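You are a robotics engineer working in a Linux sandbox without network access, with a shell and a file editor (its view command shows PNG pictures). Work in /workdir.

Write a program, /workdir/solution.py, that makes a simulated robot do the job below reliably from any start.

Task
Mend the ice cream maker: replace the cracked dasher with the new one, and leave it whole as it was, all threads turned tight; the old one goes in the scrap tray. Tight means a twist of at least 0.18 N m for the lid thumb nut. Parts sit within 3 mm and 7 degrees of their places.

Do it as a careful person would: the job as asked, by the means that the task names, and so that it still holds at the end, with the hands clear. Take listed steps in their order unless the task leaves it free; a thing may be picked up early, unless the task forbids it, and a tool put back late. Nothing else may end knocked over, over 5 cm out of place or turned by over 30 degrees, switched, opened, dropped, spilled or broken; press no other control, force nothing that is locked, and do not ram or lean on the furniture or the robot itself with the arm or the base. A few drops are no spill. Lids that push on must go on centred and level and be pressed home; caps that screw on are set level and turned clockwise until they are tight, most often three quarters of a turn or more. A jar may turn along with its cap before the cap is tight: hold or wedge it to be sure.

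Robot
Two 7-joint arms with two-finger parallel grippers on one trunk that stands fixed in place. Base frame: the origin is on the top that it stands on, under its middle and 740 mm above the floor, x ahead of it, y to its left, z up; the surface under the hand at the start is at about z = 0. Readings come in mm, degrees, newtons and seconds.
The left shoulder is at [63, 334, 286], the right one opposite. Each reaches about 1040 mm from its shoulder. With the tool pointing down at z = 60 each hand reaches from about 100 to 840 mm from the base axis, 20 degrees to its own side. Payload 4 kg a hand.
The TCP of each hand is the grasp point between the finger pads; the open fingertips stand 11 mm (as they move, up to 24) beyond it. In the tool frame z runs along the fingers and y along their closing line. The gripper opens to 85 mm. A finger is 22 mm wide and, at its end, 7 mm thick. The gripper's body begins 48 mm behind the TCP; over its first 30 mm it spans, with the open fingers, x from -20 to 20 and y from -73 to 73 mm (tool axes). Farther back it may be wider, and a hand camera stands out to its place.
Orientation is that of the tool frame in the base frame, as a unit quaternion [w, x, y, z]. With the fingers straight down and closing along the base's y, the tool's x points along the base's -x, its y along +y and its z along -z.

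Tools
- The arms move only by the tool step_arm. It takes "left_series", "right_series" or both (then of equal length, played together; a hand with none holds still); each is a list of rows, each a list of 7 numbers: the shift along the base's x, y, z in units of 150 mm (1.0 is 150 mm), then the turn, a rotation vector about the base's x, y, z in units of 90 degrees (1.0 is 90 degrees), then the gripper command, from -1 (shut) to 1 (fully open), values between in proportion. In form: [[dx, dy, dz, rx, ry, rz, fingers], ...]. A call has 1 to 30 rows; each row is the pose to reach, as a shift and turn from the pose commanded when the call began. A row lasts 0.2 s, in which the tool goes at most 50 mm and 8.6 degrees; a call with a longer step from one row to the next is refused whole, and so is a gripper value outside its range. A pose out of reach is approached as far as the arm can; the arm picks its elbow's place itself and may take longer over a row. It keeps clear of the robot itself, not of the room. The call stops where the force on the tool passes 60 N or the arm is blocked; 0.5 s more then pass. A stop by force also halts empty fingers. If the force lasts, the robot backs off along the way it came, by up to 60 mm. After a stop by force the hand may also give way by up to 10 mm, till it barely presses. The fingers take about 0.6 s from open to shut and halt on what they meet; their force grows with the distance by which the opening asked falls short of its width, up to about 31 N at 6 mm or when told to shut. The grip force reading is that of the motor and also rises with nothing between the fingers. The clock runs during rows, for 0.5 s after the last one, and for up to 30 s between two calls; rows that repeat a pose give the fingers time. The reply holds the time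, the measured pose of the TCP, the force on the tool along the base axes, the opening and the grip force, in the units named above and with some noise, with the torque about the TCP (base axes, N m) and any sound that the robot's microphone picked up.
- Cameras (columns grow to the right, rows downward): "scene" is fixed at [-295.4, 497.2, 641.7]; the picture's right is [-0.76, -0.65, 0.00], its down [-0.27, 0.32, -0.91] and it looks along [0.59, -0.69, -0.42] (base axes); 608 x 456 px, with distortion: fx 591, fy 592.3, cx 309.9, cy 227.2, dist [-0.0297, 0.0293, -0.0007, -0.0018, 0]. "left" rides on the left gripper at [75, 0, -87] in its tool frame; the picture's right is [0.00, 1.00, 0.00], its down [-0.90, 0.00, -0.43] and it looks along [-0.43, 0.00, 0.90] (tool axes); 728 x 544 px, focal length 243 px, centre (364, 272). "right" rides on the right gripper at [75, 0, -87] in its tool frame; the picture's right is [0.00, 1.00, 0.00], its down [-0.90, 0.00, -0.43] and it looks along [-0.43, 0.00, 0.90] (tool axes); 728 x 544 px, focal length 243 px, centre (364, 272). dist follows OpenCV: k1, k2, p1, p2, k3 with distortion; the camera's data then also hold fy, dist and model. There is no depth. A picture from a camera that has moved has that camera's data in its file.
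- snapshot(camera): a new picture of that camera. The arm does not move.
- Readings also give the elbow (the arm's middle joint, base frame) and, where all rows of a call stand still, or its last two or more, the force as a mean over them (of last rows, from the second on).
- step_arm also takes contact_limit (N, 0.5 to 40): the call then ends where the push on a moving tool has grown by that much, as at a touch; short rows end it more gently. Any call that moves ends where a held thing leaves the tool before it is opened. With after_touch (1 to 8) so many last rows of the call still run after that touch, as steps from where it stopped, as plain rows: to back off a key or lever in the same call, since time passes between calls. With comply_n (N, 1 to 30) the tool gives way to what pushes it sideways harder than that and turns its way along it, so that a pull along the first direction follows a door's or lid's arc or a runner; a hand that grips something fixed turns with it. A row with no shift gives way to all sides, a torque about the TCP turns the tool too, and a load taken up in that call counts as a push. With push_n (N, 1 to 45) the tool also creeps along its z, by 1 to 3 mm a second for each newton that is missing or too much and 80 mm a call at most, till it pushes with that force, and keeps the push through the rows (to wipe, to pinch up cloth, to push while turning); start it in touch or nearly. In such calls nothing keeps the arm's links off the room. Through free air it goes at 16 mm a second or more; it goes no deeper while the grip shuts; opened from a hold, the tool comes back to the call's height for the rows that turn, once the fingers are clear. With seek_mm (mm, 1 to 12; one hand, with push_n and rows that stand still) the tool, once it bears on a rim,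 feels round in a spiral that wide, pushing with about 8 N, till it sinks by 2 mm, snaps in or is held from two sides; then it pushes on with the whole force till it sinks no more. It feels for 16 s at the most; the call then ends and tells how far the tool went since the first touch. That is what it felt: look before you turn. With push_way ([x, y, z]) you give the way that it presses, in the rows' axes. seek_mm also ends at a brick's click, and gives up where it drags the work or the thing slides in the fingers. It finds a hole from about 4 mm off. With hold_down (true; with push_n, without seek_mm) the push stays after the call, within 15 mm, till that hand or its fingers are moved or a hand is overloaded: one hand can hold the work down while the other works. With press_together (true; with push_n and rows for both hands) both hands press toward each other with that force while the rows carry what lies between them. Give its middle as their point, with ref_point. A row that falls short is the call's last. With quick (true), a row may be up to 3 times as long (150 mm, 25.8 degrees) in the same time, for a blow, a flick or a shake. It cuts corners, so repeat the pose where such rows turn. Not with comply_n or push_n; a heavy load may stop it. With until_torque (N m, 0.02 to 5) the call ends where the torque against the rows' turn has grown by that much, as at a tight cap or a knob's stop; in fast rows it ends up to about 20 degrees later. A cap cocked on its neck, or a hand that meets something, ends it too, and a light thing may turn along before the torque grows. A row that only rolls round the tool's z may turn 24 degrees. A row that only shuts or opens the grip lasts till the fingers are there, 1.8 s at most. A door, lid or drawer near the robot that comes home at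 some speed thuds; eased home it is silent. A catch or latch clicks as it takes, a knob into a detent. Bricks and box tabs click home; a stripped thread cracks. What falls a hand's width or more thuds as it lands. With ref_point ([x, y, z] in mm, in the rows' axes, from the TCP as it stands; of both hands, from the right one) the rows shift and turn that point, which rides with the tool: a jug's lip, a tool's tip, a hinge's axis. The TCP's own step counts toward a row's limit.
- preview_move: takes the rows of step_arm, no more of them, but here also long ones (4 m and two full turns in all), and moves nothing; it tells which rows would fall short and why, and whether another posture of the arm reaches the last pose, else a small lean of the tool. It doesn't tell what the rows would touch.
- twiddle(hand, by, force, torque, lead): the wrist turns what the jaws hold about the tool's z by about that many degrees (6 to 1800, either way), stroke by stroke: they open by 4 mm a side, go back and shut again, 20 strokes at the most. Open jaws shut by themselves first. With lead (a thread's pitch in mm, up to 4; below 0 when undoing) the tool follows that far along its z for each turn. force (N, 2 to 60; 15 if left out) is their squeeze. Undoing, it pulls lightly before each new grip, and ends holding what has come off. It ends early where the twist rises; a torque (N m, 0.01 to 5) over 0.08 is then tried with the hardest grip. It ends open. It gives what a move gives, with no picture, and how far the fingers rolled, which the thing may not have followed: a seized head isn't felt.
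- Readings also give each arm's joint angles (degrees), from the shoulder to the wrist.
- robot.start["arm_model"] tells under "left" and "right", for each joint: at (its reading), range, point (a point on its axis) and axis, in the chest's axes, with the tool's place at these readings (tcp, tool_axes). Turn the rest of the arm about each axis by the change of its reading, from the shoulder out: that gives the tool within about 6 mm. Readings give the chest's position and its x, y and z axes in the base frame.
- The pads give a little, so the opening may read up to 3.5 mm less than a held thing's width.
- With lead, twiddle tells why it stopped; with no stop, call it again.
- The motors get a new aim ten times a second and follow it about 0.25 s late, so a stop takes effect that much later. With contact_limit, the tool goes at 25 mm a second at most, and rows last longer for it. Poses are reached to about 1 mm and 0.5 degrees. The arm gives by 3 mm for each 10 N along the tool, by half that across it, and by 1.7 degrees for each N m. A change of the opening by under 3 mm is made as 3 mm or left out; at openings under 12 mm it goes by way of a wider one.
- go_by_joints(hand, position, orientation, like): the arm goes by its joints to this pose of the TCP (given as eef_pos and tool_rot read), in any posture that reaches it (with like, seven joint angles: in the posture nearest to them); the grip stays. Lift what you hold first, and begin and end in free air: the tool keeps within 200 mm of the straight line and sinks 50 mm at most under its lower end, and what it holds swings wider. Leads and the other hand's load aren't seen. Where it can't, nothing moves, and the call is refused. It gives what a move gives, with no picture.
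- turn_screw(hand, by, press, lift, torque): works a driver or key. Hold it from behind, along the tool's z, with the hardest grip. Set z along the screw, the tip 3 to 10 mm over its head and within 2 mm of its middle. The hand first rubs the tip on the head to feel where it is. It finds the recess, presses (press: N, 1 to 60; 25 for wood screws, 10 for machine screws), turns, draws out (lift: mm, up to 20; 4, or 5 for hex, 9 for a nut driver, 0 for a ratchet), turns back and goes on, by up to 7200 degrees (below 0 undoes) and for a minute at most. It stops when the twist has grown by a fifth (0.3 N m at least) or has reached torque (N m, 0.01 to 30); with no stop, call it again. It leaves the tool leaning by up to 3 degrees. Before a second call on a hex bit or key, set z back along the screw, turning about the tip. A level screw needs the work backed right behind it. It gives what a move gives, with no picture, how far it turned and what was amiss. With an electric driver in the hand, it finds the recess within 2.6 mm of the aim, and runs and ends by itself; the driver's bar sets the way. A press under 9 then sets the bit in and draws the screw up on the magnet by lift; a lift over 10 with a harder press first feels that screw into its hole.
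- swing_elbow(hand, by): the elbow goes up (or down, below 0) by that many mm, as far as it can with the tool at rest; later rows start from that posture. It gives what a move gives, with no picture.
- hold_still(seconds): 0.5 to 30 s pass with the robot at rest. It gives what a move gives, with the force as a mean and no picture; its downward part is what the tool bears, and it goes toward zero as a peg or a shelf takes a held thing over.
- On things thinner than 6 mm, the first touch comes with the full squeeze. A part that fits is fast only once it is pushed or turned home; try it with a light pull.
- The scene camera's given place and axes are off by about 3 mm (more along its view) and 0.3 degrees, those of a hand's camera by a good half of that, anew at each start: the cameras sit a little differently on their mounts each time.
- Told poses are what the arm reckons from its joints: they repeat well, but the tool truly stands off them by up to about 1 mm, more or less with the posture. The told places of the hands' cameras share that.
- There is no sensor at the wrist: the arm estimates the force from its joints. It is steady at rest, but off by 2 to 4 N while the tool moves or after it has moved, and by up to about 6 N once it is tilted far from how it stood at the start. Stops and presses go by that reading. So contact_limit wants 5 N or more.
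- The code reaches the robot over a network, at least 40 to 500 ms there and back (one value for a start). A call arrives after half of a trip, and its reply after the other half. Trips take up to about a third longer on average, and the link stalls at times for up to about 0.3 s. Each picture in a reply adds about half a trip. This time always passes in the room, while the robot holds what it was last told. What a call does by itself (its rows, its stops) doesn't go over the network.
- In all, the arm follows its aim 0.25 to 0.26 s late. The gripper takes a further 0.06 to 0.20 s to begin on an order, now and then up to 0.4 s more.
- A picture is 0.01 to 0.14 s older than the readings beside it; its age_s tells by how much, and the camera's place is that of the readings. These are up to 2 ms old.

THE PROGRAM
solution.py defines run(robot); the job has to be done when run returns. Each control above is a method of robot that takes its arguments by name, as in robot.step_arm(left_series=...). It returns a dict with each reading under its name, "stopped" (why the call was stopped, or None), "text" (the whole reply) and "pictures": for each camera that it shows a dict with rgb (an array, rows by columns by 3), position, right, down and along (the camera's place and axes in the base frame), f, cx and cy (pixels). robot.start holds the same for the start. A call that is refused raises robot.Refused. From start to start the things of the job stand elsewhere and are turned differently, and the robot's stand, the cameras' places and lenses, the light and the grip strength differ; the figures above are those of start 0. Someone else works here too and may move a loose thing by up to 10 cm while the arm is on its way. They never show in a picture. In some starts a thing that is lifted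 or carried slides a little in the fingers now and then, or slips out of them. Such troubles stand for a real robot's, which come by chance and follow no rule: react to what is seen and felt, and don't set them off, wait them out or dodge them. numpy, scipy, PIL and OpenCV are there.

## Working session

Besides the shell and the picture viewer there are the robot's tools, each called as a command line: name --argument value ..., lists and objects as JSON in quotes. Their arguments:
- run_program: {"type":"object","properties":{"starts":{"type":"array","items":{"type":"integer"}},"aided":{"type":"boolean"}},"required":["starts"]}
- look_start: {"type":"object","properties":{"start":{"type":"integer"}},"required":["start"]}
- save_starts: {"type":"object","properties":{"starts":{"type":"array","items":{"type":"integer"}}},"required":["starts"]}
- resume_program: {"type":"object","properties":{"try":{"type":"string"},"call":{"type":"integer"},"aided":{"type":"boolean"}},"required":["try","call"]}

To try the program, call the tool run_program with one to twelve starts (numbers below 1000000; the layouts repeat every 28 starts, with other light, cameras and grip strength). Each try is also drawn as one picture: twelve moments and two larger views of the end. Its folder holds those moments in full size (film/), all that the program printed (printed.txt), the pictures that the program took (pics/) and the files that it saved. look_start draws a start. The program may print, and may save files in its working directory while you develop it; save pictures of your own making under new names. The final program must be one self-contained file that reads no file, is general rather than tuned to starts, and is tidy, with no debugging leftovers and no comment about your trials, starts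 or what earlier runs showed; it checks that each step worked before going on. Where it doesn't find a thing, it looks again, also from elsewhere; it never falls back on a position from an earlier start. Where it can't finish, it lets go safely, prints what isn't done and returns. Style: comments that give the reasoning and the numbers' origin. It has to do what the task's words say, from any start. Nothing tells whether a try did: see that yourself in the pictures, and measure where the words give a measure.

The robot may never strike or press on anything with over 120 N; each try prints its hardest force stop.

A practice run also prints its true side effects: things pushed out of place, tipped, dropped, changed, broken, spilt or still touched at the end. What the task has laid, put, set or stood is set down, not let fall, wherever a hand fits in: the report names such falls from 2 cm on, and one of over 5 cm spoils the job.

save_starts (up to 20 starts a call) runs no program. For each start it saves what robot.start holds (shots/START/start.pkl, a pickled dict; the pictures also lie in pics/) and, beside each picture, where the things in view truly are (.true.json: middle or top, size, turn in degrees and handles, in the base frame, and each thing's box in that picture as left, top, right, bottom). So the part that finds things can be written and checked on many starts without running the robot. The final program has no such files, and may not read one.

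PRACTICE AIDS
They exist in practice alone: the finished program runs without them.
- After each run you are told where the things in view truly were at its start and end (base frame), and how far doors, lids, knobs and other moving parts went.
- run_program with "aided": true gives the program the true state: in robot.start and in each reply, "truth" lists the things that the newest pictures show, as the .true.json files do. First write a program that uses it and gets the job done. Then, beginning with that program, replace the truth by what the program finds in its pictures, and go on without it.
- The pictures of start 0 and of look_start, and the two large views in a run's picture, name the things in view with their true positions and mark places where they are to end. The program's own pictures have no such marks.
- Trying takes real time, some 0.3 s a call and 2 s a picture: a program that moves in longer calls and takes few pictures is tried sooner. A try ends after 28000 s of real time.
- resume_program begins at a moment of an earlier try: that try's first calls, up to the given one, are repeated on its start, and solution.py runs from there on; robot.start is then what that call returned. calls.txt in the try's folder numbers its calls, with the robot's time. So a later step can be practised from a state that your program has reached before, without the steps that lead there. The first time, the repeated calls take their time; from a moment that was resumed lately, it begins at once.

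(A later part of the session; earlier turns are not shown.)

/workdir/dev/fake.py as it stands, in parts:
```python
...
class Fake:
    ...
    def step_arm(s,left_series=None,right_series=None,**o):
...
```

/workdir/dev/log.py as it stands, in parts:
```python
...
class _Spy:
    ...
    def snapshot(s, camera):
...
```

run_program --starts '[5,13,2,22]' --aided true

```text
start 5: the program ran to its end; ended at 713 s after 300 calls; force stops 0; side effects: none; picture: runs/021_start5/film.png
truly, at the start (base frame, mm): ice cream tub middle [294.0, -157.0, 68.0], turned -109.0 degrees; new dasher middle [337.0, -387.0, 82.0], turned -129.0 degrees; ice cream lid middle [294.0, -157.0, 134.0], turned -109.0 degrees; ice cream crank middle [287.0, -179.0, 176.0], turned -109.0 degrees; lid thumb nut middle [322.0, -74.0, 132.0], turned -109.0 degrees; lid thumb nut middle [266.0, -241.0, 132.0], turned -109.0 degrees; cracked dasher middle [294.0, -157.0, 94.0], turned -109.0 degrees; scrap top [277.0, 136.0, 4.0], turned -56.0 degrees; dasher holder middle [337.0, -387.0, 11.0], turned -129.0 degrees; ice cream leaflet middle [588.0, -165.0, 133.0], turned -103.0 degrees; scrap tray middle [277.0, 136.0, 15.0], turned -56.0 degrees
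truly, at the end (base frame, mm): ice cream tub middle [293.0, -157.0, 68.0], turned -110.0 degrees; new dasher middle [293.0, -156.0, 94.0], turned -110.0 degrees; ice cream lid middle [293.0, -156.0, 134.0], turned -110.0 degrees; ice cream crank middle [285.0, -177.0, 176.0], turned -109.0 degrees; lid thumb nut middle [322.0, -74.0, 132.0], turned -177.0 degrees; lid thumb nut middle [263.0, -240.0, 132.0], turned -135.0 degrees; cracked dasher middle [277.0, 135.0, 9.0], turned 33.0 degrees; scrap top [277.0, 136.0, 4.0], turned -56.0 degrees; ice cream leaflet middle [588.0, -165.0, 133.0], turned -103.0 degrees; dasher holder middle [337.0, -387.0, 11.0], turned -129.0 degrees; scrap tray middle [277.0, 136.0, 15.0], turned -56.0 degrees
Trying to screw the second thumb nut tight: the fingers closed to 0 mm instead of on the second thumb nut.
t 713.0

start 13: the program ran to its end; ended at 641 s after 280 calls; force stops 0; side effects: none; picture: runs/021_start13/film.png
truly, at the start (base frame, mm): ice cream tub middle [223.0, -149.0, 68.0], turned -76.0 degrees; new dasher middle [236.0, -366.0, 82.0], turned -55.0 degrees; ice cream lid middle [223.0, -149.0, 134.0], turned -76.0 degrees; ice cream crank middle [229.0, -171.0, 176.0], turned -76.0 degrees; lid thumb nut middle [203.0, -64.0, 132.0], turned -76.0 degrees; lid thumb nut middle [244.0, -235.0, 132.0], turned -76.0 degrees; cracked dasher middle [223.0, -149.0, 94.0], turned -76.0 degrees; scrap top [325.0, 120.0, 4.0], turned -118.0 degrees; ice cream leaflet middle [628.0, -168.0, 133.0], turned -94.0 degrees; scrap tray middle [325.0, 120.0, 15.0], turned -118.0 degrees; dasher holder middle [236.0, -366.0, 11.0], turned -55.0 degrees
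truly, at the end (base frame, mm): ice cream tub middle [224.0, -149.0, 68.0], turned -76.0 degrees; new dasher middle [223.0, -149.0, 94.0], turned -76.0 degrees; ice cream lid middle [224.0, -148.0, 134.0], turned -76.0 degrees; ice cream crank middle [228.0, -170.0, 176.0], turned -76.0 degrees; lid thumb nut middle [203.0, -64.0, 132.0], turned -113.0 degrees; lid thumb nut middle [245.0, -234.0, 132.0], turned -142.0 degrees; cracked dasher middle [326.0, 119.0, 9.0], turned -28.0 degrees; dasher holder middle [237.0, -366.0, 11.0], turned -55.0 degrees; scrap tray middle [325.0, 120.0, 15.0], turned -118.0 degrees; ice cream leaflet middle [628.0, -168.0, 133.0], turned -94.0 degrees
t 640.8

start 2: the program ran to its end; ended at 809 s after 391 calls; force stops 0; side effects: none; picture: runs/021_start2/film.png
truly, at the start (base frame, mm): ice cream tub middle [221.0, -120.0, 68.0], turned -142.0 degrees; new dasher middle [245.0, -358.0, 82.0], turned -86.0 degrees; ice cream lid middle [221.0, -120.0, 134.0], turned -142.0 degrees; ice cream crank middle [203.0, -133.0, 176.0], turned -142.0 degrees; lid thumb nut middle [291.0, -66.0, 132.0], turned -142.0 degrees; lid thumb nut middle [152.0, -173.0, 132.0], turned -142.0 degrees; cracked dasher middle [221.0, -120.0, 94.0], turned -142.0 degrees; scrap top [337.0, 133.0, 4.0], turned -113.0 degrees; ice cream leaflet middle [579.0, -226.0, 133.0], turned -80.0 degrees; scrap tray middle [337.0, 133.0, 15.0], turned -113.0 degrees; dasher holder middle [245.0, -358.0, 11.0], turned -86.0 degrees
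truly, at the end (base frame, mm): ice cream tub middle [221.0, -120.0, 68.0], turned -142.0 degrees; new dasher middle [221.0, -119.0, 94.0], turned 37.0 degrees; ice cream lid middle [222.0, -120.0, 134.0], turned -143.0 degrees; ice cream crank middle [203.0, -133.0, 176.0], turned -143.0 degrees; lid thumb nut middle [291.0, -66.0, 132.0], turned 157.0 degrees; lid thumb nut middle [152.0, -173.0, 132.0], turned 146.0 degrees; cracked dasher middle [336.0, 132.0, 9.0], turned 157.0 degrees; dasher holder middle [245.0, -358.0, 11.0], turned -86.0 degrees; scrap tray middle [337.0, 133.0, 15.0], turned -113.0 degrees; ice cream leaflet middle [579.0, -226.0, 133.0], turned -80.0 degrees
Trying to lay the cracked dasher in the scrap tray: the cracked dasher is not where it was.
Trying to put on the lid: the lid stops 22 mm above its seat.
t 808.6

start 22: the program ran to its end; ended at 797 s after 362 calls; force stops 0; side effects: none; picture: runs/021_start22/film.png
truly, at the start (base frame, mm): ice cream tub middle [193.0, -121.0, 68.0], turned -126.0 degrees; new dasher middle [205.0, -397.0, 82.0], turned -125.0 degrees; ice cream lid middle [193.0, -121.0, 134.0], turned -126.0 degrees; ice cream crank middle [180.0, -139.0, 176.0], turned -126.0 degrees; lid thumb nut middle [245.0, -50.0, 132.0], turned -126.0 degrees; lid thumb nut middle [141.0, -191.0, 132.0], turned -126.0 degrees; cracked dasher middle [193.0, -121.0, 94.0], turned -126.0 degrees; scrap top [338.0, 141.0, 4.0], turned -100.0 degrees; ice cream leaflet middle [476.0, -254.0, 133.0], turned -92.0 degrees; scrap tray middle [338.0, 141.0, 15.0], turned -100.0 degrees; dasher holder middle [205.0, -397.0, 11.0], turned -125.0 degrees
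truly, at the end (base frame, mm): ice cream tub middle [193.0, -121.0, 68.0], turned -126.0 degrees; new dasher middle [193.0, -121.0, 94.0], turned 53.0 degrees; ice cream lid middle [193.0, -121.0, 134.0], turned -127.0 degrees; ice cream crank middle [179.0, -138.0, 176.0], turned -127.0 degrees; lid thumb nut middle [245.0, -50.0, 132.0], turned 106.0 degrees; lid thumb nut middle [141.0, -192.0, 132.0], turned 146.0 degrees; cracked dasher middle [337.0, 140.0, 9.0], turned -10.0 degrees; scrap top [338.0, 141.0, 4.0], turned -100.0 degrees; ice cream leaflet middle [476.0, -254.0, 133.0], turned -92.0 degrees; dasher holder middle [205.0, -397.0, 11.0], turned -125.0 degrees; scrap tray middle [338.0, 141.0, 15.0], turned -100.0 degrees
Trying to put on the lid: the lid slipped out of the fingers.
Trying to screw the second thumb nut tight: the second thumb nut is not where it was.
t 796.7
```

```bash
cd /workdir; awk '/==== put on the lid/{f=1} f' runs/021_start5/log.txt | cut -c1-260 | sed 's/ q \[[^]]*\]//' | grep -v "swing" | head -130
```

```text
==== put on the lid call 157
158 363.0 r travel<go<approach [ 293.7 -157.2  251.8] [ -0.2  -0.  161.4] f [3.7 0.2 1.4] tz 0.19 gap 34.4
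162 372.5 r jaws<approach<pick [ 610.  -538.9   96.7] [ -0.1  -0.1 164.7] f [3.4 1.9 2.4] tz 0.03 gap 85.1
163 LOOK look020.png right look<inspect<approach
      follow lid True 0.75 moved [-0.   0.4  0. ] [0. 0. 0.] true-est [ 0.8 -0.8 -0. ] yaw -135/-135.1 tilt 0/0.0
164 375.0 r move<approach<pick [ 610.  -539.    81.8] [ -0.1  -0.1 164.6] f [2.1 0.  2.3] tz 0.09 gap 60.4
165 377.9 r feel<approach<pick [ 610.2 -538.5   36.3] [ -0.1  -0.1 164.7] f [2.6 1.  1.4] tz 0.2 gap 60.4
166 380.1 r jaws<grip<pick [ 610.1 -538.8   36.4] [  0.   -0.1 165.1] f [3.  0.9 4.3] tz 0.31 gap 35.9
167 381.6 r feel<pick<take [ 610.3 -539.    51.4] [  0.   -0.1 165.1] f [2.8 2.5 0.8] tz 0.37 gap 35.9
168 382.7 r pick<take<insert [ 610.5 -539.1   97. ] [  0.   -0.1 165.1] f [1.8 1.6 0.3] tz -0.03 gap 35.9
169 385.3 r travel<go<bring [ 609.7 -538.9  357.1] [  0.   -0.1 165.1] f [ 3.1  1.3 -2.6] tz 0.16 gap 35.9
172 LOOK look021.png right look<bring<insert
      follow lid True 0.67 moved [0.6 0.1 0.5] [ 0.1 -0.2 -0.2] true-est [ 0.5 -0.3 -0.8] yaw -109/-108.7 tilt 0/0.3
      follow tub True 0.83 moved [-0.3 -0.2 -0. ] [ 0.   0.  -0.1] true-est [ 0.6 -0.1  0.5] yaw -109/-108.6 tilt 0/0.0
      follow new dasher True 0.89 moved [ 0. -0.  0.] [0.  0.4 0.2] true-est [ 0.4 -0.3 -0.8] yaw -109/-108.5 tilt 0/0.2
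173 393.9 r move<insert<fit [ 293.6 -157.2  250.1] [  -0.    -0.2 -168.5] f [ 3.2 -0.3  0. ] tz -0.04 gap 35.9
174 395.0 r move<insert<fit [ 292.9 -156.8  210.4] [  -0.    -0.2 -168.5] f [2.8 0.3 1.3] tz 0.07 gap 35.9
175 400.2 r feel<insert<fit [ 292.9 -156.9  151. ] [  -0.    -0.2 -168.5] f [2.4 0.2 1.8] tz 0.3 gap 35.9 TOUCH
176 401.8 r fit<close<step2 [ 293.1 -156.8  151. ] [  -0.    -0.2 -168.5] f [1.6 0.2 1.1] tz 0.23 gap 35.9 TOUCH
177 403.1 r jaws<release<fit [ 293.1 -156.8  150.9] [  -0.    -0.2 -168.5] f [1.6 0.1 1.4] tz 0.22 gap 60.0
178 404.7 r release<fit<close [ 293.1 -157.4  210.9] [  -0.1   -0.1 -168.5] f [ 3.1 -0.2  2.3] tz -0.1 gap 60.0
179 LOOK look022.png right look<inspect<fit
      follow tub True 0.73 moved [0.4 0.5 0. ] [0.  0.  0.1] true-est [ 0.2 -0.5  0.4] yaw -109/-108.5 tilt 0/0.0
==== screw the first thumb nut tight call 179
180 407.0 r travel<go<approach [ 292.8 -157.5  251.5] [  -0.1   -0.1 -168.5] f [1.  0.2 0.5] tz 0.2 gap 60.0
183 412.5 r jaws<approach<pick [189.9 -29.5  83.4] [   0.    -0.2 -105.1] f [2.1 1.9 1.3] tz 0.04 gap 85.1
184 LOOK look023.png right look<inspect<approach
      follow first thumb nut True 0.82 moved [-0.6 -0.1  0. ] [0. 0. 0.] true-est [ 0.4 -0.   1. ] yaw -68/-45.0 tilt 0/0.0
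185 414.6 r move<approach<pick [190.1 -29.9  73.9] [   0.    -0.2 -105.1] f [1.5 0.  1.2] tz 0.1 gap 52.1
186 417.3 r feel<approach<pick [189.2 -30.5  27.7] [   0.    -0.3 -105.1] f [2.1 0.6 2.2] tz 0.23 gap 52.1
187 418.8 r jaws<grip<pick [189.4 -30.1  28.2] [   0.    -0.2 -105.1] f [1.7 0.8 2.6] tz 0.22 gap 27.6
188 420.1 r feel<pick<take [189.6 -30.   43. ] [   0.    -0.2 -105.1] f [2.4 1.  0.6] tz 0.18 gap 27.6
189 421.2 r pick<take<insert [189.6 -29.9  88.8] [  -0.1   -0.1 -105.1] f [3.8 0.1 1.1] tz 0.2 gap 27.6
190 422.6 r travel<go<bring [189.5 -30.5 169.3] [  -0.1   -0.1 -105.1] f [2.4 0.1 0.2] tz 0.1 gap 27.6
193 LOOK look024.png right look<bring<insert
      follow first thumb nut True 0.70 moved [0.1 0.  0.1] [ 0. -0. -0.] true-est [0.6 0.8 0.9] yaw -111/-88.7 tilt 0/0.1
      follow tub True 0.73 moved [-0.4 -0.3  0. ] [ 0.   0.  -0.1] true-est [ 0.7 -0.2  0.4] yaw -109/-108.6 tilt 0/0.0
194 429.0 r move<insert<screw_on [ 265.6 -239.8  204.9] [  -0.1    0.  -148.7] f [ 2.5 -0.1  2.1] tz 0.25 gap 27.6
195 429.9 r move<insert<screw_on [ 264.4 -240.7  167.9] [  -0.1    0.  -148.6] f [ 1.7 -0.7  0.8] tz 0.23 gap 27.6
196 431.8 r feel<insert<screw_on [ 265.2 -240.7  161.5] [  -0.1    0.  -148.7] f [2.7 0.5 1.1] tz 0.04 gap 27.6 TOUCH
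197 433.9 r feel<insert<screw_on [ 264.9 -240.9  152.1] [  -0.    -0.1 -148.7] f [1.4 0.  1.9] tz 0.3 gap 27.6 TOUCH
198 435.2 r jaws<screw_on<step2 [ 265.2 -240.1  152.1] [  -0.    -0.1 -148.7] f [ 1.8 -0.8  1.5] tz 0.34 gap 40.1
199 436.1 r move<screw_on<step2 [ 265.3 -240.1  152.2] [  -0.    -0.1 -148.7] f [ 1.8 -0.9  1.5] tz 0.34 gap 40.1
200 437.2 r jaws<wind<screw_on [ 265.2 -240.1  152.2] [  -0.    -0.1 -148.7] f [ 1.9 -0.9  1.5] tz 0.34 gap 40.1
201 440.5 r roll<wind<screw_on [ 264.9 -240.4  152.7] [ 0.2 -0.   3.7] f [ 3.4 -0.1  1.8] tz 0.21 gap 40.1
202 442.0 r jaws<grip<wind [ 264.8 -240.9  152.8] [ 0.2 -0.   3.7] f [ 3.3 -2.2  2. ] tz 0.17 gap 27.6
203 447.9 r roll<wind<screw_on [ 264.8 -240.7  151.7] [-0.   0.3 43.4] f [ 0.2 -2.4  2.4] tz 0.12 gap 27.6
204 449.2 r jaws<wind<screw_on [ 265.1 -240.   151.9] [ 0.1  0.2 43.4] f [0.7 0.5 2.4] tz 0.15 gap 40.5
205 455.1 r roll<wind<screw_on [ 264.6 -240.1  151.7] [-0.1 -0.2  3.6] f [2.1 1.1 1.9] tz 0.16 gap 40.5
206 456.6 r jaws<grip<wind [ 264.9 -240.7  151.8] [-0.2 -0.2  3.6] f [ 1.8 -2.2  1.8] tz 0.12 gap 27.2
207 462.9 r roll<wind<screw_on [ 265.  -240.8  151. ] [ 0.   0.1 43.4] f [ 1.7 -2.9  3.8] tz 0.08 gap 27.2
208 464.4 r jaws<wind<screw_on [ 265.5 -239.9  150.8] [-0.   0.3 43.6] f [3.6 0.1 3.5] tz 0.01 gap 40.1
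209 470.3 r roll<wind<screw_on [ 265.6 -240.2  150.7] [ 0.1 -0.1  3.9] f [3.1 0.4 2.3] tz 0.18 gap 40.1
210 471.8 r jaws<grip<wind [ 265.7 -240.6  151.1] [-0.  -0.1  3.8] f [ 3.9 -2.6  3.1] tz 0.14 gap 27.6
211 477.6 r roll<wind<screw_on [ 265.4 -240.3  149.9] [-0.1 -0.1 43.8] f [2.5 0.  1.9] tz 0.0 gap 27.6
212 479.1 r jaws<wind<screw_on [ 265.4 -240.3  149.9] [-0.1 -0.1 43.8] f [2.5 0.3 1.8] tz -0.02 gap 40.5
213 480.5 r roll<wind<screw_on [ 265.1 -240.3  149.9] [ 0.  -0.2 73.5] f [0.9 0.2 1.3] tz 0.26 gap 40.5
214 481.8 r jaws<grip<wind [ 265.3 -240.3  150. ] [ 0.1 -0.2 73.6] f [ 1.3 -0.2  1.6] tz 0.25 gap 27.6
215 483.1 r roll<wind<screw_on [ 265.4 -240.4  149.9] [ 0.2 -0.2 43.5] f [ 3.3 -0.1  1.3] tz 0.28 gap 27.6
216 509.1 r screw_on<step2<attempt [ 264.  -240.7  149.4] [  0.   -0.4 110.2] f [2.9 0.1 1.8] tz 0.25 gap 41.2 fingers rolled: 112.0 strokes: 4 stopped: the twist at the wrist rose to the torque asked for
217 510.6 r jaws<grip<screw_on [ 264.  -240.7  149.4] [  0.   -0.4 110.4] f [ 1.4 -0.4  7.1] tz 0.34 gap 27.6
218 511.9 r holds<screw_on<step2 [ 264.  -240.7  149.4] [  0.   -0.4 110.4] f [2.1 0.1 5.6] tz 0.33 gap 27.6
219 513.4 r holds<screw_on<step2 [ 262.9 -239.9  149.7] [  0.   -0.4 110.1] f [ 4.6  2.3 -4.6] tz 0.1 gap 27.6
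220 514.3 r holds<screw_on<step2 [ 262.9 -240.3  149.4] [ -0.   -0.6 110.2] f [0.4 1.2 3.4] tz 0.08 gap 27.6
221 516.6 r jaws<release<screw_on [ 262.9 -240.2  149.3] [  0.   -0.4 110.4] f [3.  0.7 1.9] tz 0.14 gap 52.4
222 518.1 r release<screw_on<step2 [ 264.  -240.1  209. ] [  0.   -0.4 110.4] f [1.7 0.6 2.4] tz 0.31 gap 52.4
==== screw the second thumb nut tight call 222
225 528.3 r jaws<approach<pick [ 430.  -478.7   83.3] [  0.   -0.1 150.1] f [1.3 2.1 1.8] tz 0.29 gap 85.1
226 LOOK look025.png right look<inspect<approach
      follow second thumb nut True 0.80 moved [ 0.1 -0.3 -0. ] [ 0.  0. -0.] true-est [-0.1 -0.6  1. ] yaw 138/180.0 tilt 0/0.0
227 530.4 r move<approach<pick [ 429.8 -479.3   74. ] [  0.   -0.1 150.1] f [1.7 0.9 1.6] tz 0.05 gap 52.4
228 533.1 r feel<approach<pick [ 430.3 -479.6   27.9] [  0.   -0.1 150.1] f [ 2.1 -0.4  3.4] tz 0.32 gap 52.4
229 534.6 r jaws<grip<pick [ 430.1 -479.6   28.4] [  0.   -0.1 150.1] f [1.3 0.  3.2] tz 0.32 gap 0.0
230 536.0 r jaws<grip<pick [ 430.1 -479.6   28.3] [  0.   -0.1 150.1] f [1.3 0.  3.2] tz 0.32 gap 52.4
!!!! TROUBLE the fingers closed to 0 mm instead of on the second thumb nut
231 542.3 r feel<back_off<attempt [ 430.  -479.5  168.7] [  0.   -0.1 150.1] f [3.  0.2 3.1] tz 0.15 gap 52.4
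233 546.2 r jaws<look_at<search [ 430.4 -369.5  330. ] [   0.1    0.1 -180. ] f [3.7 1.  1.3] tz 0.22 gap 85.1
234 LOOK look026.png right look<look_at<search
236 LOOK look027.png right look<look_at<search
      find second thumb nut 0.90 [ 366.9 -540.2   -0. ] true-est [ 0.1 -0.8  1. ] yaw 138/-118.9 tilt 0/0.0
238 LOOK look028.png right look<look_at<search
240 LOOK look029.png right look<look_at<search
242 LOOK look030.png right look<look_at<search
      find second thumb nut 0.85 [ 366.6 -540.7    0. ] true-est [ 0.4 -0.3  1. ] yaw 138/6.5 tilt 0/0.0
244 LOOK look031.png right look<inspect<approach
      follow second thumb nut True 0.83 moved [0.1 0.5 0. ] [ 0.  0. -0.] true-est [ 0.3 -0.8  1. ] yaw 138/6.5 tilt 0/0.0
245 579.6 r move<approach<pick [ 366.8 -540.    73.9] [ -0.2  -0.  156.3] f [2.4 1.2 2.4] tz 0.16 gap 52.4
246 582.3 r feel<approach<pick [ 366.8 -539.8   28.2] [ -0.2  -0.2 156.3] f [2.7 1.7 2.3] tz 0.36 gap 52.4
247 583.6 r jaws<grip<pick [ 366.8 -539.8   28.5] [ -0.2  -0.  156.3] f [2.9 1.6 2.7] tz 0.36 gap 27.2
248 584.9 r feel<pick<take [ 366.4 -539.8   44.1] [ -0.2  -0.  156.3] f [3.  0.8 0.3] tz 0.21 gap 27.2
249 586.0 r pick<take<insert [ 366.6 -540.    88.2] [ -0.2  -0.  156.3] f [4.5 1.9 1.1] tz 0.15 gap 27.2
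250 587.1 r travel<go<bring [ 366.5 -540.   128.7] [ -0.2  -0.  156.3] f [2.5 0.5 1.1] tz 0.0 gap 27.2
253 LOOK look032.png right look<bring<insert
      follow second thumb nut True 0.72 moved [0.1 0.1 0.1] [ 0. -0.  0.] true-est [0.4 0.3 0.2] yaw -157/71.4 tilt 0/0.2
      follow tub True 0.48 moved [-0.8 -1.   0. ] [ 0.   0.  -1.1] true-est [0.5 0.8 0.4] yaw -110/-109.7 tilt 0/0.0
254 594.4 r move<insert<screw_on [321.8 -74.6 204.2] [   0.     0.1 -139.7] f [1.6 1.4 0.8] tz 0.17 gap 27.2
255 595.3 r move<insert<screw_on [321.3 -75.6 167.5] [   0.     0.  -139.6] f [2.9 0.9 2.2] tz 0.19 gap 27.2
256 598.2 r feel<insert<screw_on [321.9 -74.9 152.2] [   0.     0.1 -139.7] f [4.7 1.9 3.9] tz 0.2 gap 27.2 TOUCH
257 599.5 r jaws<screw_on<step2 [321.9 -74.9 152.2] [   0.     0.1 -139.7] f [4.6 1.7 3.6] tz 0.23 gap 40.1
258 600.4 r move<screw_on<step2 [321.9 -74.9 152.2] [   0.     0.1 -139.7] f [4.6 1.7 3.5] tz 0.23 gap 40.1
259 601.5 r jaws<wind<screw_on [321.9 -74.9 152.2] [   0.     0.1 -139.7] f [4.6 1.7 3.6] tz 0.23 gap 40.1
260 604.8 r roll<wind<screw_on [322.7 -75.2 152.8] [-0.  -0.2 24.2] f [3.6 1.2 3. ] tz 0.18 gap 40.1
261 606.3 r jaws<grip<wind [322.2 -74.7 152.6] [-0.  -0.1 24.4] f [1.9 3.2 2.5] tz 0.26 gap 27.9
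262 612.0 r roll<wind<screw_on [322.5 -74.7 152. ] [ 0.2  0.  64.3] f [3.  1.8 2.7] tz 0.15 gap 27.9
263 613.4 r jaws<wind<screw_on [322.5 -74.7 152. ] [ 0.2  0.  64.3] f [3.  1.3 2.5] tz 0.17 gap 40.5
264 619.3 r roll<wind<screw_on [322.6 -74.7 152.2] [ 0.   0.2 24.1] f [3.3 2.2 2.4] tz 0.28 gap 40.5
265 620.8 r jaws<grip<wind [322.4 -74.5 152.2] [ 0.   0.2 24.1] f [2.3 2.9 1.9] tz 0.31 gap 27.6
266 626.5 r roll<wind<screw_on [322.2 -74.7 151.2] [-0.2 -0.  64.1] f [3.1 1.9 2. ] tz 0.17 gap 27.6
267 627.8 r jaws<wind<screw_on [322.2 -74.7 151.1] [-0.3  0.  64.3] f [3.4 1.2 1.8] tz 0.19 gap 40.1
268 633.8 r roll<wind<screw_on [322.5 -75.1 151. ] [-0.2 -0.2 24.2] f [2.8 0.1 2. ] tz 0.22 gap 40.1
269 635.3 r jaws<grip<wind [322.2 -74.5 151. ] [-0.  -0.2 24.2] f [2.3 2.2 1.9] tz 0.06 gap 27.2
270 643.8 r roll<wind<screw_on [322.3 -74.5 150.1] [ 0.1 -0.2 64.2] f [2.6 1.1 1.4] tz 0.23 gap 27.2
271 645.1 r jaws<wind<screw_on [322.3 -74.5 150.1] [ 0.1 -0.2 64.2] f [1.9 0.9 1.4] tz 0.25 gap 40.1
272 646.4 r roll<wind<screw_on [323.1 -74.8 150.2] [ 0.1 -0.1 94.2] f [3.1 0.  1.3] tz 0.06 gap 40.1
273 647.9 r jaws<grip<wind [322.7 -75.3 150.3] [-0.1 -0.1 94.3] f [5.7 1.7 1.6] tz 0.08 gap 27.2
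274 649.2 r roll<wind<screw_on [322.  -75.4 150.2] [-0.2 -0.1 64.1] f [3.6 0.9 2.4] tz 0.14 gap 27.2
275 674.8 r screw_on<step2<attempt [321.7 -74.5 150. ] [   0.     0.  -162.2] f [1.5 2.3 2.4] tz 0.2 gap 40.9 fingers rolled: 95.0 strokes: 3 stopped: the twist at the wrist rose to the torque asked for
276 676.3 r jaws<grip<screw_on [321.7 -74.5 150.1] [   0.     0.  -162.3] f [1.3 2.6 2.9] tz 0.17 gap 26.8
277 677.6 r holds<screw_on<step2 [321.7 -74.5 150.1] [   0.     0.  -162.3] f [1.7 2.  2.7] tz 0.13 gap 26.8
278 679.0 r holds<screw_on<step2 [321.5 -74.7 150.3] [  -0.1    0.  -162.2] f [ 1.7  2.6 -6.1] tz 0.23 gap 26.8
279 679.9 r holds<screw_on<step2 [321.7 -74.5 150.1] [   0.     0.  -162.3] f [0.2 1.7 2.8] tz 0.06 gap 26.8
280 681.4 r jaws<release<screw_on [321.7 -74.5 150.1] [   0.     0.  -162.3] f [1.4 2.4 2.8] tz 0.2 gap 52.1
281 682.9 r release<screw_on<step2 [321.4 -74.2 210.2] [   0.     0.  -162.2] f [2.9 0.  0.4] tz 0.23 gap 52.1
==== put on the crank call 281
283 686.7 r jaws<approach<pick [430.   -0.5  86.6] [   0.     0.1 -134.8] f [1.3 0.8 2. ] tz 0.24 gap 84.7
284 LOOK look033.png right look<inspect<approach
      follow crank True 0.87 moved [-0.   0.3  0. ] [0.  0.  0.1] true-est [-0.1  1.   1.5] yaw -135/-134.8 tilt 0/0.0
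285 688.9 r move<approach<pick [429.8  -0.   71.4] [   0.     0.1 -134.8] f [2.8 0.7 3.9] tz 0.25 gap 56.0
286 691.4 r feel<approach<pick [429.9  -0.3  26.9] [   0.     0.1 -134.8] f [2.4 0.2 3.7] tz 0.19 gap 56.0
287 692.9 r jaws<grip<pick [429.9  -0.4  26.8] [   0.     0.1 -134.8] f [2.5 0.1 3.8] tz 0.19 gap 31.9
```

```bash
cd /workdir; sed -n 213,218p runs/021_start5/calls.txt | cut -c1-150; cat > solution.py <<'E'
import numpy as np
from scipy.spatial.transform import Rotation
def run(robot):
    def st(a=0,g=0,n=1,hold=2):
        rows=[[0,0,0,0,0,a*min((i+1)/n,1)/90,2*g/85-1] for i in range(n+hold)]
        r=robot.step_arm(right_series=rows); w,x,y,z=r['right_tool_rot']
        R=Rotation.from_quat([x,y,z,w]).as_matrix()
        return r['right_torque'][2],round(np.degrees(np.arctan2(-R[1,0],-R[0,0])),1),np.round(r['right_wrist_force'],1)
    st(0,40); st(150,40,12); st(0,0); print(st(-70,0,8)); tot=990+70
    for k in range(12):
        a=st(-5,0,2); tot+=5; b=st(0,40); c=st(0,0)
        t=robot.snapshot(camera='right')['truth']; t=t['things'] if isinstance(t,dict) else t
        print(tot,'held',a,'open',b,'shut',c[0],'twist %.2f'%(a[0]-b[0]),[(x['name'][-3:],x['yaw']) for x in t if x['name'] in('ice cream tub','lid thumb nut')])
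E
```

```text
213 480.5 s step_arm
214 481.8 s step_arm
215 483.1 s step_arm
216 509.1 s twiddle
217 510.6 s step_arm
218 511.9 s step_arm
```

resume_program --try "021_start5" --call 215 --aided true

```text
start 5: the program ran to its end; ended at 551 s after 52 calls; force stops 0; side effects: ic nut1 is still touched; picture: runs/022_start5/film.png
truly, at the start (base frame, mm): ice cream tub middle [294.0, -157.0, 68.0], turned -109.0 degrees; new dasher middle [337.0, -387.0, 82.0], turned -129.0 degrees; ice cream lid middle [294.0, -157.0, 134.0], turned -109.0 degrees; ice cream crank middle [287.0, -179.0, 176.0], turned -109.0 degrees; lid thumb nut middle [322.0, -74.0, 132.0], turned -109.0 degrees; lid thumb nut middle [266.0, -241.0, 132.0], turned -109.0 degrees; cracked dasher middle [294.0, -157.0, 94.0], turned -109.0 degrees; scrap top [277.0, 136.0, 4.0], turned -56.0 degrees; dasher holder middle [337.0, -387.0, 11.0], turned -129.0 degrees; ice cream leaflet middle [588.0, -165.0, 133.0], turned -103.0 degrees; scrap tray middle [277.0, 136.0, 15.0], turned -56.0 degrees
truly, at the end (base frame, mm): ice cream tub middle [294.0, -157.0, 68.0], turned -109.0 degrees; new dasher middle [293.0, -157.0, 94.0], turned -109.0 degrees; ice cream lid middle [294.0, -157.0, 134.0], turned -109.0 degrees; ice cream crank middle [414.0, -15.0, 23.0], turned -135.0 degrees; lid thumb nut middle [430.0, -480.0, 11.0], turned 138.0 degrees; lid thumb nut middle [265.0, -240.0, 132.0], turned -133.0 degrees; cracked dasher middle [277.0, 135.0, 9.0], turned 33.0 degrees; scrap top [277.0, 136.0, 4.0], turned -56.0 degrees; dasher holder middle [337.0, -387.0, 11.0], turned -129.0 degrees; ice cream leaflet middle [588.0, -165.0, 133.0],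 turned -103.0 degrees; scrap tray middle [277.0, 136.0, 15.0], turned -56.0 degrees
(0.11, np.float64(123.7), array([3.4, 0.1, 3. ]))
1065 held (0.11, np.float64(118.4), array([3.2, 0.2, 2.5])) open (0.12, np.float64(118.4), array([3.2, 0.1, 2.3])) shut 0.12 twist -0.01 [('tub', -109.0), ('nut', 138.0), ('nut', -96.0)]
1070 held (0.13, np.float64(113.5), array([2.9, 0.1, 5.3])) open (0.17, np.float64(113.5), array([3.3, 0.6, 4.2])) shut 0.19 twist -0.04 [('tub', -109.0), ('nut', 138.0), ('nut', -101.0)]
1075 held (0.16, np.float64(108.8), array([ 2.5, -0.6,  3.5])) open (0.08, np.float64(108.7), array([ 2.5, -0.3,  2.1])) shut 0.07 twist 0.08 [('tub', -109.0), ('nut', 138.0), ('nut', -106.0)]
1080 held (0.08, np.float64(103.5), array([2.7, 1.1, 0.5])) open (0.04, np.float64(103.6), array([2.1, 0.9, 0.5])) shut 0.12 twist 0.04 [('tub', -109.0), ('nut', 138.0), ('nut', -111.0)]
1085 held (0.26, np.float64(98.8), array([3.1, 1.4, 3.3])) open (0.09, np.float64(98.8), array([3.2, 1.6, 2.1])) shut 0.04 twist 0.17 [('tub', -109.0), ('nut', 138.0), ('nut', -116.0)]
1090 held (0.23, np.float64(94.1), array([3.3, 0.8, 2.1])) open (0.13, np.float64(93.5), array([3. , 0.4, 2.3])) shut 0.08 twist 0.10 [('tub', -109.0), ('nut', 138.0), ('nut', -121.0)]
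1095 held (0.33, np.float64(89.0), array([ 3.8, -0.4,  1.7])) open (0.25, np.float64(88.5), array([ 3.8, -0.2,  1.7])) shut 0.34 twist 0.08 [('tub', -109.0), ('nut', 138.0), ('nut', -126.0)]
1100 held (0.48, np.float64(84.1), array([1.5, 1.1, 2.6])) open (0.23, np.float64(83.7), array([1.5, 0.9, 2.1])) shut 0.23 twist 0.25 [('tub', -109.0), ('nut', 138.0), ('nut', -130.0)]
1105 held (0.45, np.float64(79.1), array([1.9, 0.4, 3.4])) open (0.25, np.float64(78.6), array([1.7, 0.2, 3.6])) shut 0.39 twist 0.20 [('tub', -109.0), ('nut', 138.0), ('nut', -133.0)]
1110 held (0.45, np.float64(74.2), array([2.4, 0.1, 2. ])) open (0.2, np.float64(73.6), array([1.9, 0.3, 1.7])) shut 0.18 twist 0.25 [('tub', -109.0), ('nut', 138.0), ('nut', -133.0)]
1115 held (0.42, np.float64(68.9), array([2.3, 0.6, 3.6])) open (0.22, np.float64(68.9), array([2.2, 0.4, 3.6])) shut 0.05 twist 0.20 [('tub', -109.0), ('nut', 138.0), ('nut', -133.0)]
1120 held (0.36, np.float64(64.0), array([2.4, 3.2, 3.4])) open (0.17, np.float64(63.3), array([2.9, 2.6, 3.6])) shut 0.11 twist 0.19 [('tub', -109.0), ('nut', 138.0), ('nut', -133.0)]
```

```bash
cd /workdir; grep -h -o "fingers rolled.*" runs/*/log.txt runs/*/printed.txt | sed 's/rolled: [0-9.]* strokes: [0-9]*//' | sort | uniq -c; grep -o "fingers rolled: [0-9.]* strokes: [0-9]*" runs/021*/log.txt; ls dev/*.py dev/*/ | head -80
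```

```text
     30 fingers  stopped: the twist at the wrist rose to the torque asked for
      1 fingers rolled: -720.0', 'strokes: 6']
      1 fingers rolled: 92.0', 'strokes: 3', 'stopped: the twist at the wrist rose to the torque asked for']
runs/021_start13/log.txt:fingers rolled: 94.0 strokes: 3
runs/021_start13/log.txt:fingers rolled: 114.0 strokes: 3
runs/021_start2/log.txt:fingers rolled: 104.0 strokes: 3
runs/021_start2/log.txt:fingers rolled: 95.0 strokes: 3
runs/021_start22/log.txt:fingers rolled: 91.0 strokes: 3
runs/021_start22/log.txt:fingers rolled: 88.0 strokes: 3
runs/021_start5/log.txt:fingers rolled: 112.0 strokes: 4
runs/021_start5/log.txt:fingers rolled: 95.0 strokes: 3
dev/aid.py
dev/cal.py
dev/cal2.py
dev/cal3.py
dev/cols.py
dev/crop.py
dev/dims.py
dev/ds.py
dev/fake.py
dev/geo.py
dev/kin.py
dev/lay.py
dev/lib0.py
dev/log.py
dev/mont.py
dev/plotlay.py
dev/t1.py
dev/t2.py
dev/t3.py
dev/t4.py
dev/t5.py
dev/t6.py
dev/t7.py
dev/t8.py
dev/t9.py
dev/tfind.py
dev/tfol.py
dev/tfol2.py

dev/src/:
00_head.py
10_things.py
20_arm.py
30_vision.py
40_plan.py
50_job.py
60_run.py

dev/src_v1/:
00_head.py
10_things.py
20_arm.py
30_vision.py
40_plan.py
50_job.py
60_run.py

dev/src_v2/:
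00_head.py
10_things.py
20_arm.py
30_vision.py
40_plan.py
50_job.py
60_run.py
```

```bash
cd /workdir; for s in 13 2 22; do echo "## $s"; awk '/==== screw the first/{f=1} f' runs/021_start$s/log.txt | grep -E -A2 "LOOK.*bring|rolled|TROUBLE" | grep -E "nut|rolled|tub" | sed 's/ q \[[^]]*\]//' | cut -c1-170; done; cat /tmp/fol.txt | cut -c1-150
```

```text
## 13
      follow first thumb nut True 0.74 moved [ 0. -0.  0.] [-0.1 -0.  -0. ] true-est [-0.2 -0.1  0.5] yaw -120/-75.9 tilt 0/0.2
      follow tub True 0.64 moved [ 1.2 -0.2  0. ] [ 0.   0.  -0.1] true-est [-1.2 -0.6  0.4] yaw -76/-76.0 tilt 0/0.0
213 492.8 l screw_on<step2<attempt [ 245.1 -234.5  149.9] [ 0.  -0.2 82. ] f [-1.1 -1.1  2.1] tz 0.12 gap 41.0 fingers rolled: 94.0 strokes: 3 stopped: the twist at the w
      follow second thumb nut True 0.74 moved [0. 0. 0.] [ 0. -0.  0.] true-est [-0.6 -0.   0.9] yaw -96/-75.9 tilt 0/0.0
      follow tub True 0.49 moved [-0.1 -0.5  0. ] [0.  0.  0.1] true-est [-0.  -0.   0.4] yaw -76/-76.0 tilt 0/0.0
255 602.5 r screw_on<step2<attempt [202.  -63.8 149.8] [  -0.1    0.1 -157.6] f [ 0.7 -0.3  0.1] tz -0.19 gap 42.2 fingers rolled: 114.0 strokes: 3 stopped: the twist at 
      follow tub True 0.66 moved [-0.8  0.7  0. ] [ 0.   0.  -0.2] true-est [ 0.7 -0.7  0.4] yaw -76/-76.2 tilt 0/0.0
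## 2
      follow first thumb nut True 0.70 moved [-0.  -0.3 -0. ] [-0.1  0.  -0. ] true-est [-0.1  0.8  0.6] yaw 165/118.1 tilt 0/0.1
      follow tub True 0.57 moved [-0.4  0.1  0. ] [ 0.  0. -0.] true-est [0.2 0.1 0. ] yaw -142/-142.2 tilt 0/0.0
322 656.5 l screw_on<step2<attempt [ 152.  -173.6  150.1] [ 0.2  0.  71.4] f [ 0.3  0.7 -0.3] tz 0.22 gap 40.9 fingers rolled: 104.0 strokes: 3 stopped: the twist at the 
      follow second thumb nut True 0.73 moved [ 0.1  0.1 -0. ] [ 0.1 -0.1 -0. ] true-est [-0.2 -0.3  1. ] yaw 178/-102.2 tilt 0/0.1
      follow tub True 0.47 moved [-0.7  0.7  0. ] [ 0.   0.  -0.4] true-est [-0.1 -0.6  0. ] yaw -142/-142.6 tilt 0/0.0
365 768.4 r screw_on<step2<attempt [291.1 -66.  150.1] [   0.3    0.2 -159.7] f [-1.  -0.3  1.1] tz 0.03 gap 40.9 fingers rolled: 95.0 strokes: 3 stopped: the twist at th
      follow tub True 0.64 moved [ 0.5 -0.4  0. ] [0.  0.  0.2] true-est [-0.6 -0.1  0. ] yaw -142/-142.4 tilt 0/0.0
## 22
      follow first thumb nut False 0.59 moved [0. 0. 0.] [0. 0. 0.] true-est [-0.5 -0.6  0.5] yaw 166/93.3 tilt 0/0.2
      follow tub True 0.47 moved [-0.4  0.9 -0. ] [0.  0.  0.5] true-est [-0.8 -0.6 -0.7] yaw -126/-126.3 tilt 0/0.0
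276 598.2 l screw_on<step2<attempt [ 141.2 -191.7  150.6] [   0.2   -0.1 -139.4] f [0.2 0.6 0.9] tz -0.02 gap 41.2 fingers rolled: 91.0 strokes: 3 stopped: the twist at t
!!!! TROUBLE the second thumb nut is not where it was
      follow second thumb nut True 0.73 moved [0.1 0.2 0.1] [ 0. -0. -0.] true-est [0.1 0.8 0.6] yaw 130/-66.1 tilt 0/0.1
      follow tub True 0.51 moved [-1.1 -1.1  0. ] [ 0.   0.  -0.4] true-est [ 0.3  0.4 -0.7] yaw -126/-126.7 tilt 0/0.0
335 759.6 r screw_on<step2<attempt [246.  -50.  150.6] [  -0.2   -0.3 -148.9] f [0.1 0.3 0.6] tz 0.13 gap 41.2 fingers rolled: 88.0 strokes: 3 stopped: the twist at the w
      follow tub True 0.67 moved [0.7 1.1 0. ] [0. 0. 0.] true-est [-0.4 -0.7 -0.7] yaw -126/-126.7 tilt 0/0.0
off crank appr: tub          n21 share 0.77 seen 436 med [0.0 0.2 0.0 0.0 0.0 0.1] sd [0.5 0.5 0.0 0.0 0.0 0.2]
        019_start15 2 0.79 430.125 [-1.9  0.5  0.0  0.0  0.0  0.4]
off crank held: crank        n20 share 0.74 seen  85 med [-0.1 -0.0 -0.0 -0.0 -0.2  0.0] sd [0.3 0.0 0.2 0.0 0.1 0.3]
        019_start13 3 0.73 87.375 [-0.8 -0.0  0.3 -0.4  6.5  0.3]
off  thumb nut appr: tub     n40 share 0.72 seen 241 med [-0.3  0.0  0.0  0.0  0.0 -0.0] sd [0.4 0.4 0.0 0.0 0.0 0.3]
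        017_start22 4 0.57 229.875 [-0.4  0.6  0.0  0.0  0.0 -0.3]
        019_start9 4 0.60 194.875 [-0.0 -0.6  0.0  0.0  0.0  0.2]
off  thumb nut held: mb nut  n40 share 0.73 seen  32 med [ 0.1 -0.0  0.0  0.0  0.1 -0.0] sd [0.3 0.0 0.2 0.0 0.2 0.0]
        019_start4 7 0.58 33.25 [ 0.0  0.0  0.0 -0.0 -0.0  0.0]
        017_start4 7 0.55 32.375 [ 0.0  0.0  0.0 -0.0 -0.0 -0.0]
off lid appr: tub            n20 share 0.74 seen 201 med [-0.2  0.4  0.0  0.0  0.0 -0.0] sd [0.4 0.3 0.0 0.0 0.0 0.2]
        017_start1 8 0.73 200.125 [-0.2 -1.6  0.0  0.0  0.0 -0.8]
off lid held: lid            n18 share 0.71 seen 110 med [-0.2  0.0 -0.3  0.0 -0.1 -0.0] sd [0.3 0.0 0.2 0.1 0.2 0.2]
off ked dasher appr: tub     n18 share 0.77 seen 114 med [-1.2  0.2 -0.0  0.0  0.0 -0.0] sd [0.6 0.4 0.0 0.0 0.0 0.3]
        017_start10 10 0.64 63.625 [ 0.7 -0.9 -0.0  0.0  0.0 -0.1]
off ked dasher appr: dasher  n18 share 0.75 seen 302 med [ 0.1  0.0 -0.0 -0.4  0.0 -0.0] sd [0.1 0.0 0.0 0.3 0.1 0.1]
        017_start7 10 0.54 233.375 [ 0.0 -0.0  0.0  0.0  0.0  0.0]
        019_start14 10 0.57 351.5 [0.0 0.0 0.0 0.0 0.0 0.0]
        019_start9 10 0.53 236.875 [-0.0 -0.0  0.0  0.0  0.0  0.0]
        019_start15 10 0.60 260.5 [ 0.0 -0.0  0.0  0.0  0.0  0.0]
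off ked dasher held: dasher  n24 share 0.90 seen 417 med [ 0.2  0.0  0.1  0.0 -0.1  0.2] sd [0.3 0.0 0.2 0.2 0.2 0.2]
        015_start28 12 0.90 416.375 [-0.4 -0.0  0.1  0.2  3.0 -0.2]
        015_start28 13 0.90 413.75 [-0.4 -0.0  0.1  0.2  3.0 -0.2]
        015_start28 15 0.90 417.875 [-0.6  0.0  0.6  1.5  3.0  1.4]
        015_start28 16 0.91 417.875 [-0.7 -0.0  0.7  1.6  3.0  1.4]
        017_start10 11 0.20 295.375 [-0.0  0.0  0.0  0.0  0.0 -0.0]
off ked dasher held: p tray  n24 share 0.63 seen  66 med [-0.1 -0.4  0.0  0.0  0.0  0.1] sd [0.9 0.3 0.0 0.0 0.0 0.4]
        015_start28 11 0.57 48.375 [-0.1 -0.9  0.0  0.0  0.0  0.3]
        015_start28 12 0.46 50.125 [-0.8 -0.4  0.0  0.0  0.0 -0.1]
        015_start28 13 0.50 51.875 [-1.0 -0.5  0.0  0.0  0.0 -0.1]
        015_start28 15 0.49 53.625 [-1.0 -0.7  0.0  0.0  0.0 -0.7]
        015_start28 16 0.49 51.0 [-10.1  -0.4   0.4   0.0   0.0  -0.6]
        017_start1 11 0.60 47.5 [-7.5  0.1  0.5  0.0  0.0  0.2]
        019_start15 11 0.65 70.25 [1.4 3.0 0.0 0.0 0.0 0.1]
on new dasher appr: holder   n12 share 0.89 seen 513 med [-0.1  0.1  0.0  0.0  0.0 -0.2] sd [0.3 0.4 0.0 0.0 0.0 0.4]
on new dasher appr: dasher   n12 share 0.91 seen 408 med [ 0.0  0.0  0.0  0.0  0.0 -0.0] sd [0.0 0.0 0.0 0.1 0.0 0.0]
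on new dasher held: dasher   n12 share 0.79 seen 277 med [-0.0 -0.0 -0.2  0.1  0.1  0.2] sd [0.3 0.0 0.2 0.1 0.2 0.4]
on new dasher held: tub      n12 share 0.87 seen 136 med [-0.2  0.2 -0.0  0.0  0.0  0.0] sd [0.7 0.8 0.0 0.0 0.0 0.2]
on lid appr: lid             n12 share 0.76 seen 147 med [-0.1  0.2  0.0  0.0  0.0  0.1] sd [0.5 0.5 0.0 0.0 0.0 0.3]
        019_start15 14 0.76 144.75 [-1.3  2.4  0.0  0.0  0.0  0.4]
on lid held: lid             n17 share 0.67 seen 113 med [-0.1 -0.0 -0.3  0.0 -0.0  0.0] sd [0.6 0.0 0.3 0.1 0.2 0.2]
        019_start12 16 0.77 141.125 [-1.4 -0.1 -0.6  0.0  9.2  0.1]
        019_start12 17 0.73 142.0 [-2.1 -0.0 -0.4  0.0 15.3  0.3]
        019_start12 18 0.73 147.25 [-4.0 -0.1  0.1 -0.1 23.6  0.2]
        019_start12 19 0.67 146.375 [-2.7  0.3  0.2 -0.2 25.0  0.4]
        019_start12 20 0.54 144.625 [-0.0  0.0  0.0  0.0  0.0 -0.0]
        019_start14 15 0.47 76.5 [ 0.0  0.0  0.0 -0.0 -0.0 -0.0]
        019_start4 15 0.49 78.25 [-0.0  0.0  0.0  0.0  0.0  0.0]
on lid held: tub             n17 share 0.83 seen 117 med [-0.5  0.4 -0.0  0.0  0.0 -0.1] sd [0.7 0.7 0.0 0.0 0.0 0.1]
        017_start1 15 0.82 115.25 [ 0.0 -1.8 -0.0  0.0  0.0 -0.8]
on  thumb nut appr: mb nut   n24 share 0.81 seen  47 med [ 0.1  0.1  0.0  0.0  0.0 -0.0] sd [0.5 0.2 0.0 0.0 0.0 0.0]
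        019_start13 19 0.00 49.0 [ 0.0 -0.0  0.0  0.0  0.0  0.0]
on  thumb nut held: mb nut   n22 share 0.71 seen  32 med [ 0.0 -0.0 -0.1  0.0  0.1  0.0] sd [0.2 0.0 0.2 0.0 0.1 0.0]
        019_start13 21 0.70 31.5 [ 0.2 -0.2 -2.3  0.2  2.4 -0.9]
on  thumb nut held: tub      n22 share 0.61 seen 181 med [-0.2  0.1  0.0  0.0  0.0  0.0] sd [0.5 0.5 0.0 0.0 0.0 0.3]
        017_start10 19 0.52 139.5 [-1.3  0.2 -0.0  0.0  0.0 -0.3]
        017_start7 19 0.50 132.625 [-0.1 -0.3  0.0  0.0  0.0  0.2]
        019_start14 19 0.52 153.625 [-0.1  0.4  0.0  0.0  0.0  0.2]
        019_start6 17 0.55 131.625 [0.1 0.6 0.0 0.0 0.0 0.1]
        019_start9 19 0.46 123.0 [-0.1 -0.1  0.0  0.0  0.0 -0.1]
        017_start1 17 0.51 123.75 [-1.0  0.2  0.0  0.0  0.0 -0.2]
        017_start1 19 0.67 214.875 [-0.0 -2.2  0.0  0.0  0.0 -0.3]
        019_start5 19 0.48 130.0 [-0.7  0.0  0.0  0.0  0.0  0.4]
        019_start8 19 0.53 143.125 [ 0.6 -0.8  0.0  0.0  0.0  0.1]
on crank appr: crank         n11 share 0.85 seen 129 med [-0.0  0.2  0.0  0.0  0.0  0.0] sd [0.5 0.5 0.0 0.0 0.0 0.1]
        019_start13 22 0.46 138.375 [-0.0 -0.0  0.0  0.0  0.0  0.0]
on crank held: crank         n16 share 0.71 seen  73 med [-0.2 -0.0 -0.0  0.0 -0.3  0.0] sd [0.4 0.0 0.2 0.0 0.5 0.4]
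        019_start13 23 0.66 61.75 [ -1.0  -0.5  -4.5   0.6 -17.3   0.5]
        019_start13 24 0.54 65.25 [ 0.0  0.0 -0.0 -0.0  0.0  0.0]
        019_start13 25 0.64 57.875 [  1.9  -0.1  -7.5  -1.1 -17.8  -0.7]
        019_start13 26 0.27 71.0 [ 0.0 -0.0 -0.0  0.0  0.0  0.0]
        019_start13 27 0.56 61.125 [-0.0  0.0 -0.0  0.0 -0.0 -0.0]
        019_start13 28 0.62 58.75 [ -1.5   0.1  -6.5   0.8 -16.9  -1.2]
on crank held: tub           n16 share 0.66 seen 227 med [0.1 0.4 0.0 0.0 0.0 0.0] sd [0.5 0.5 0.0 0.0 0.0 0.1]
```

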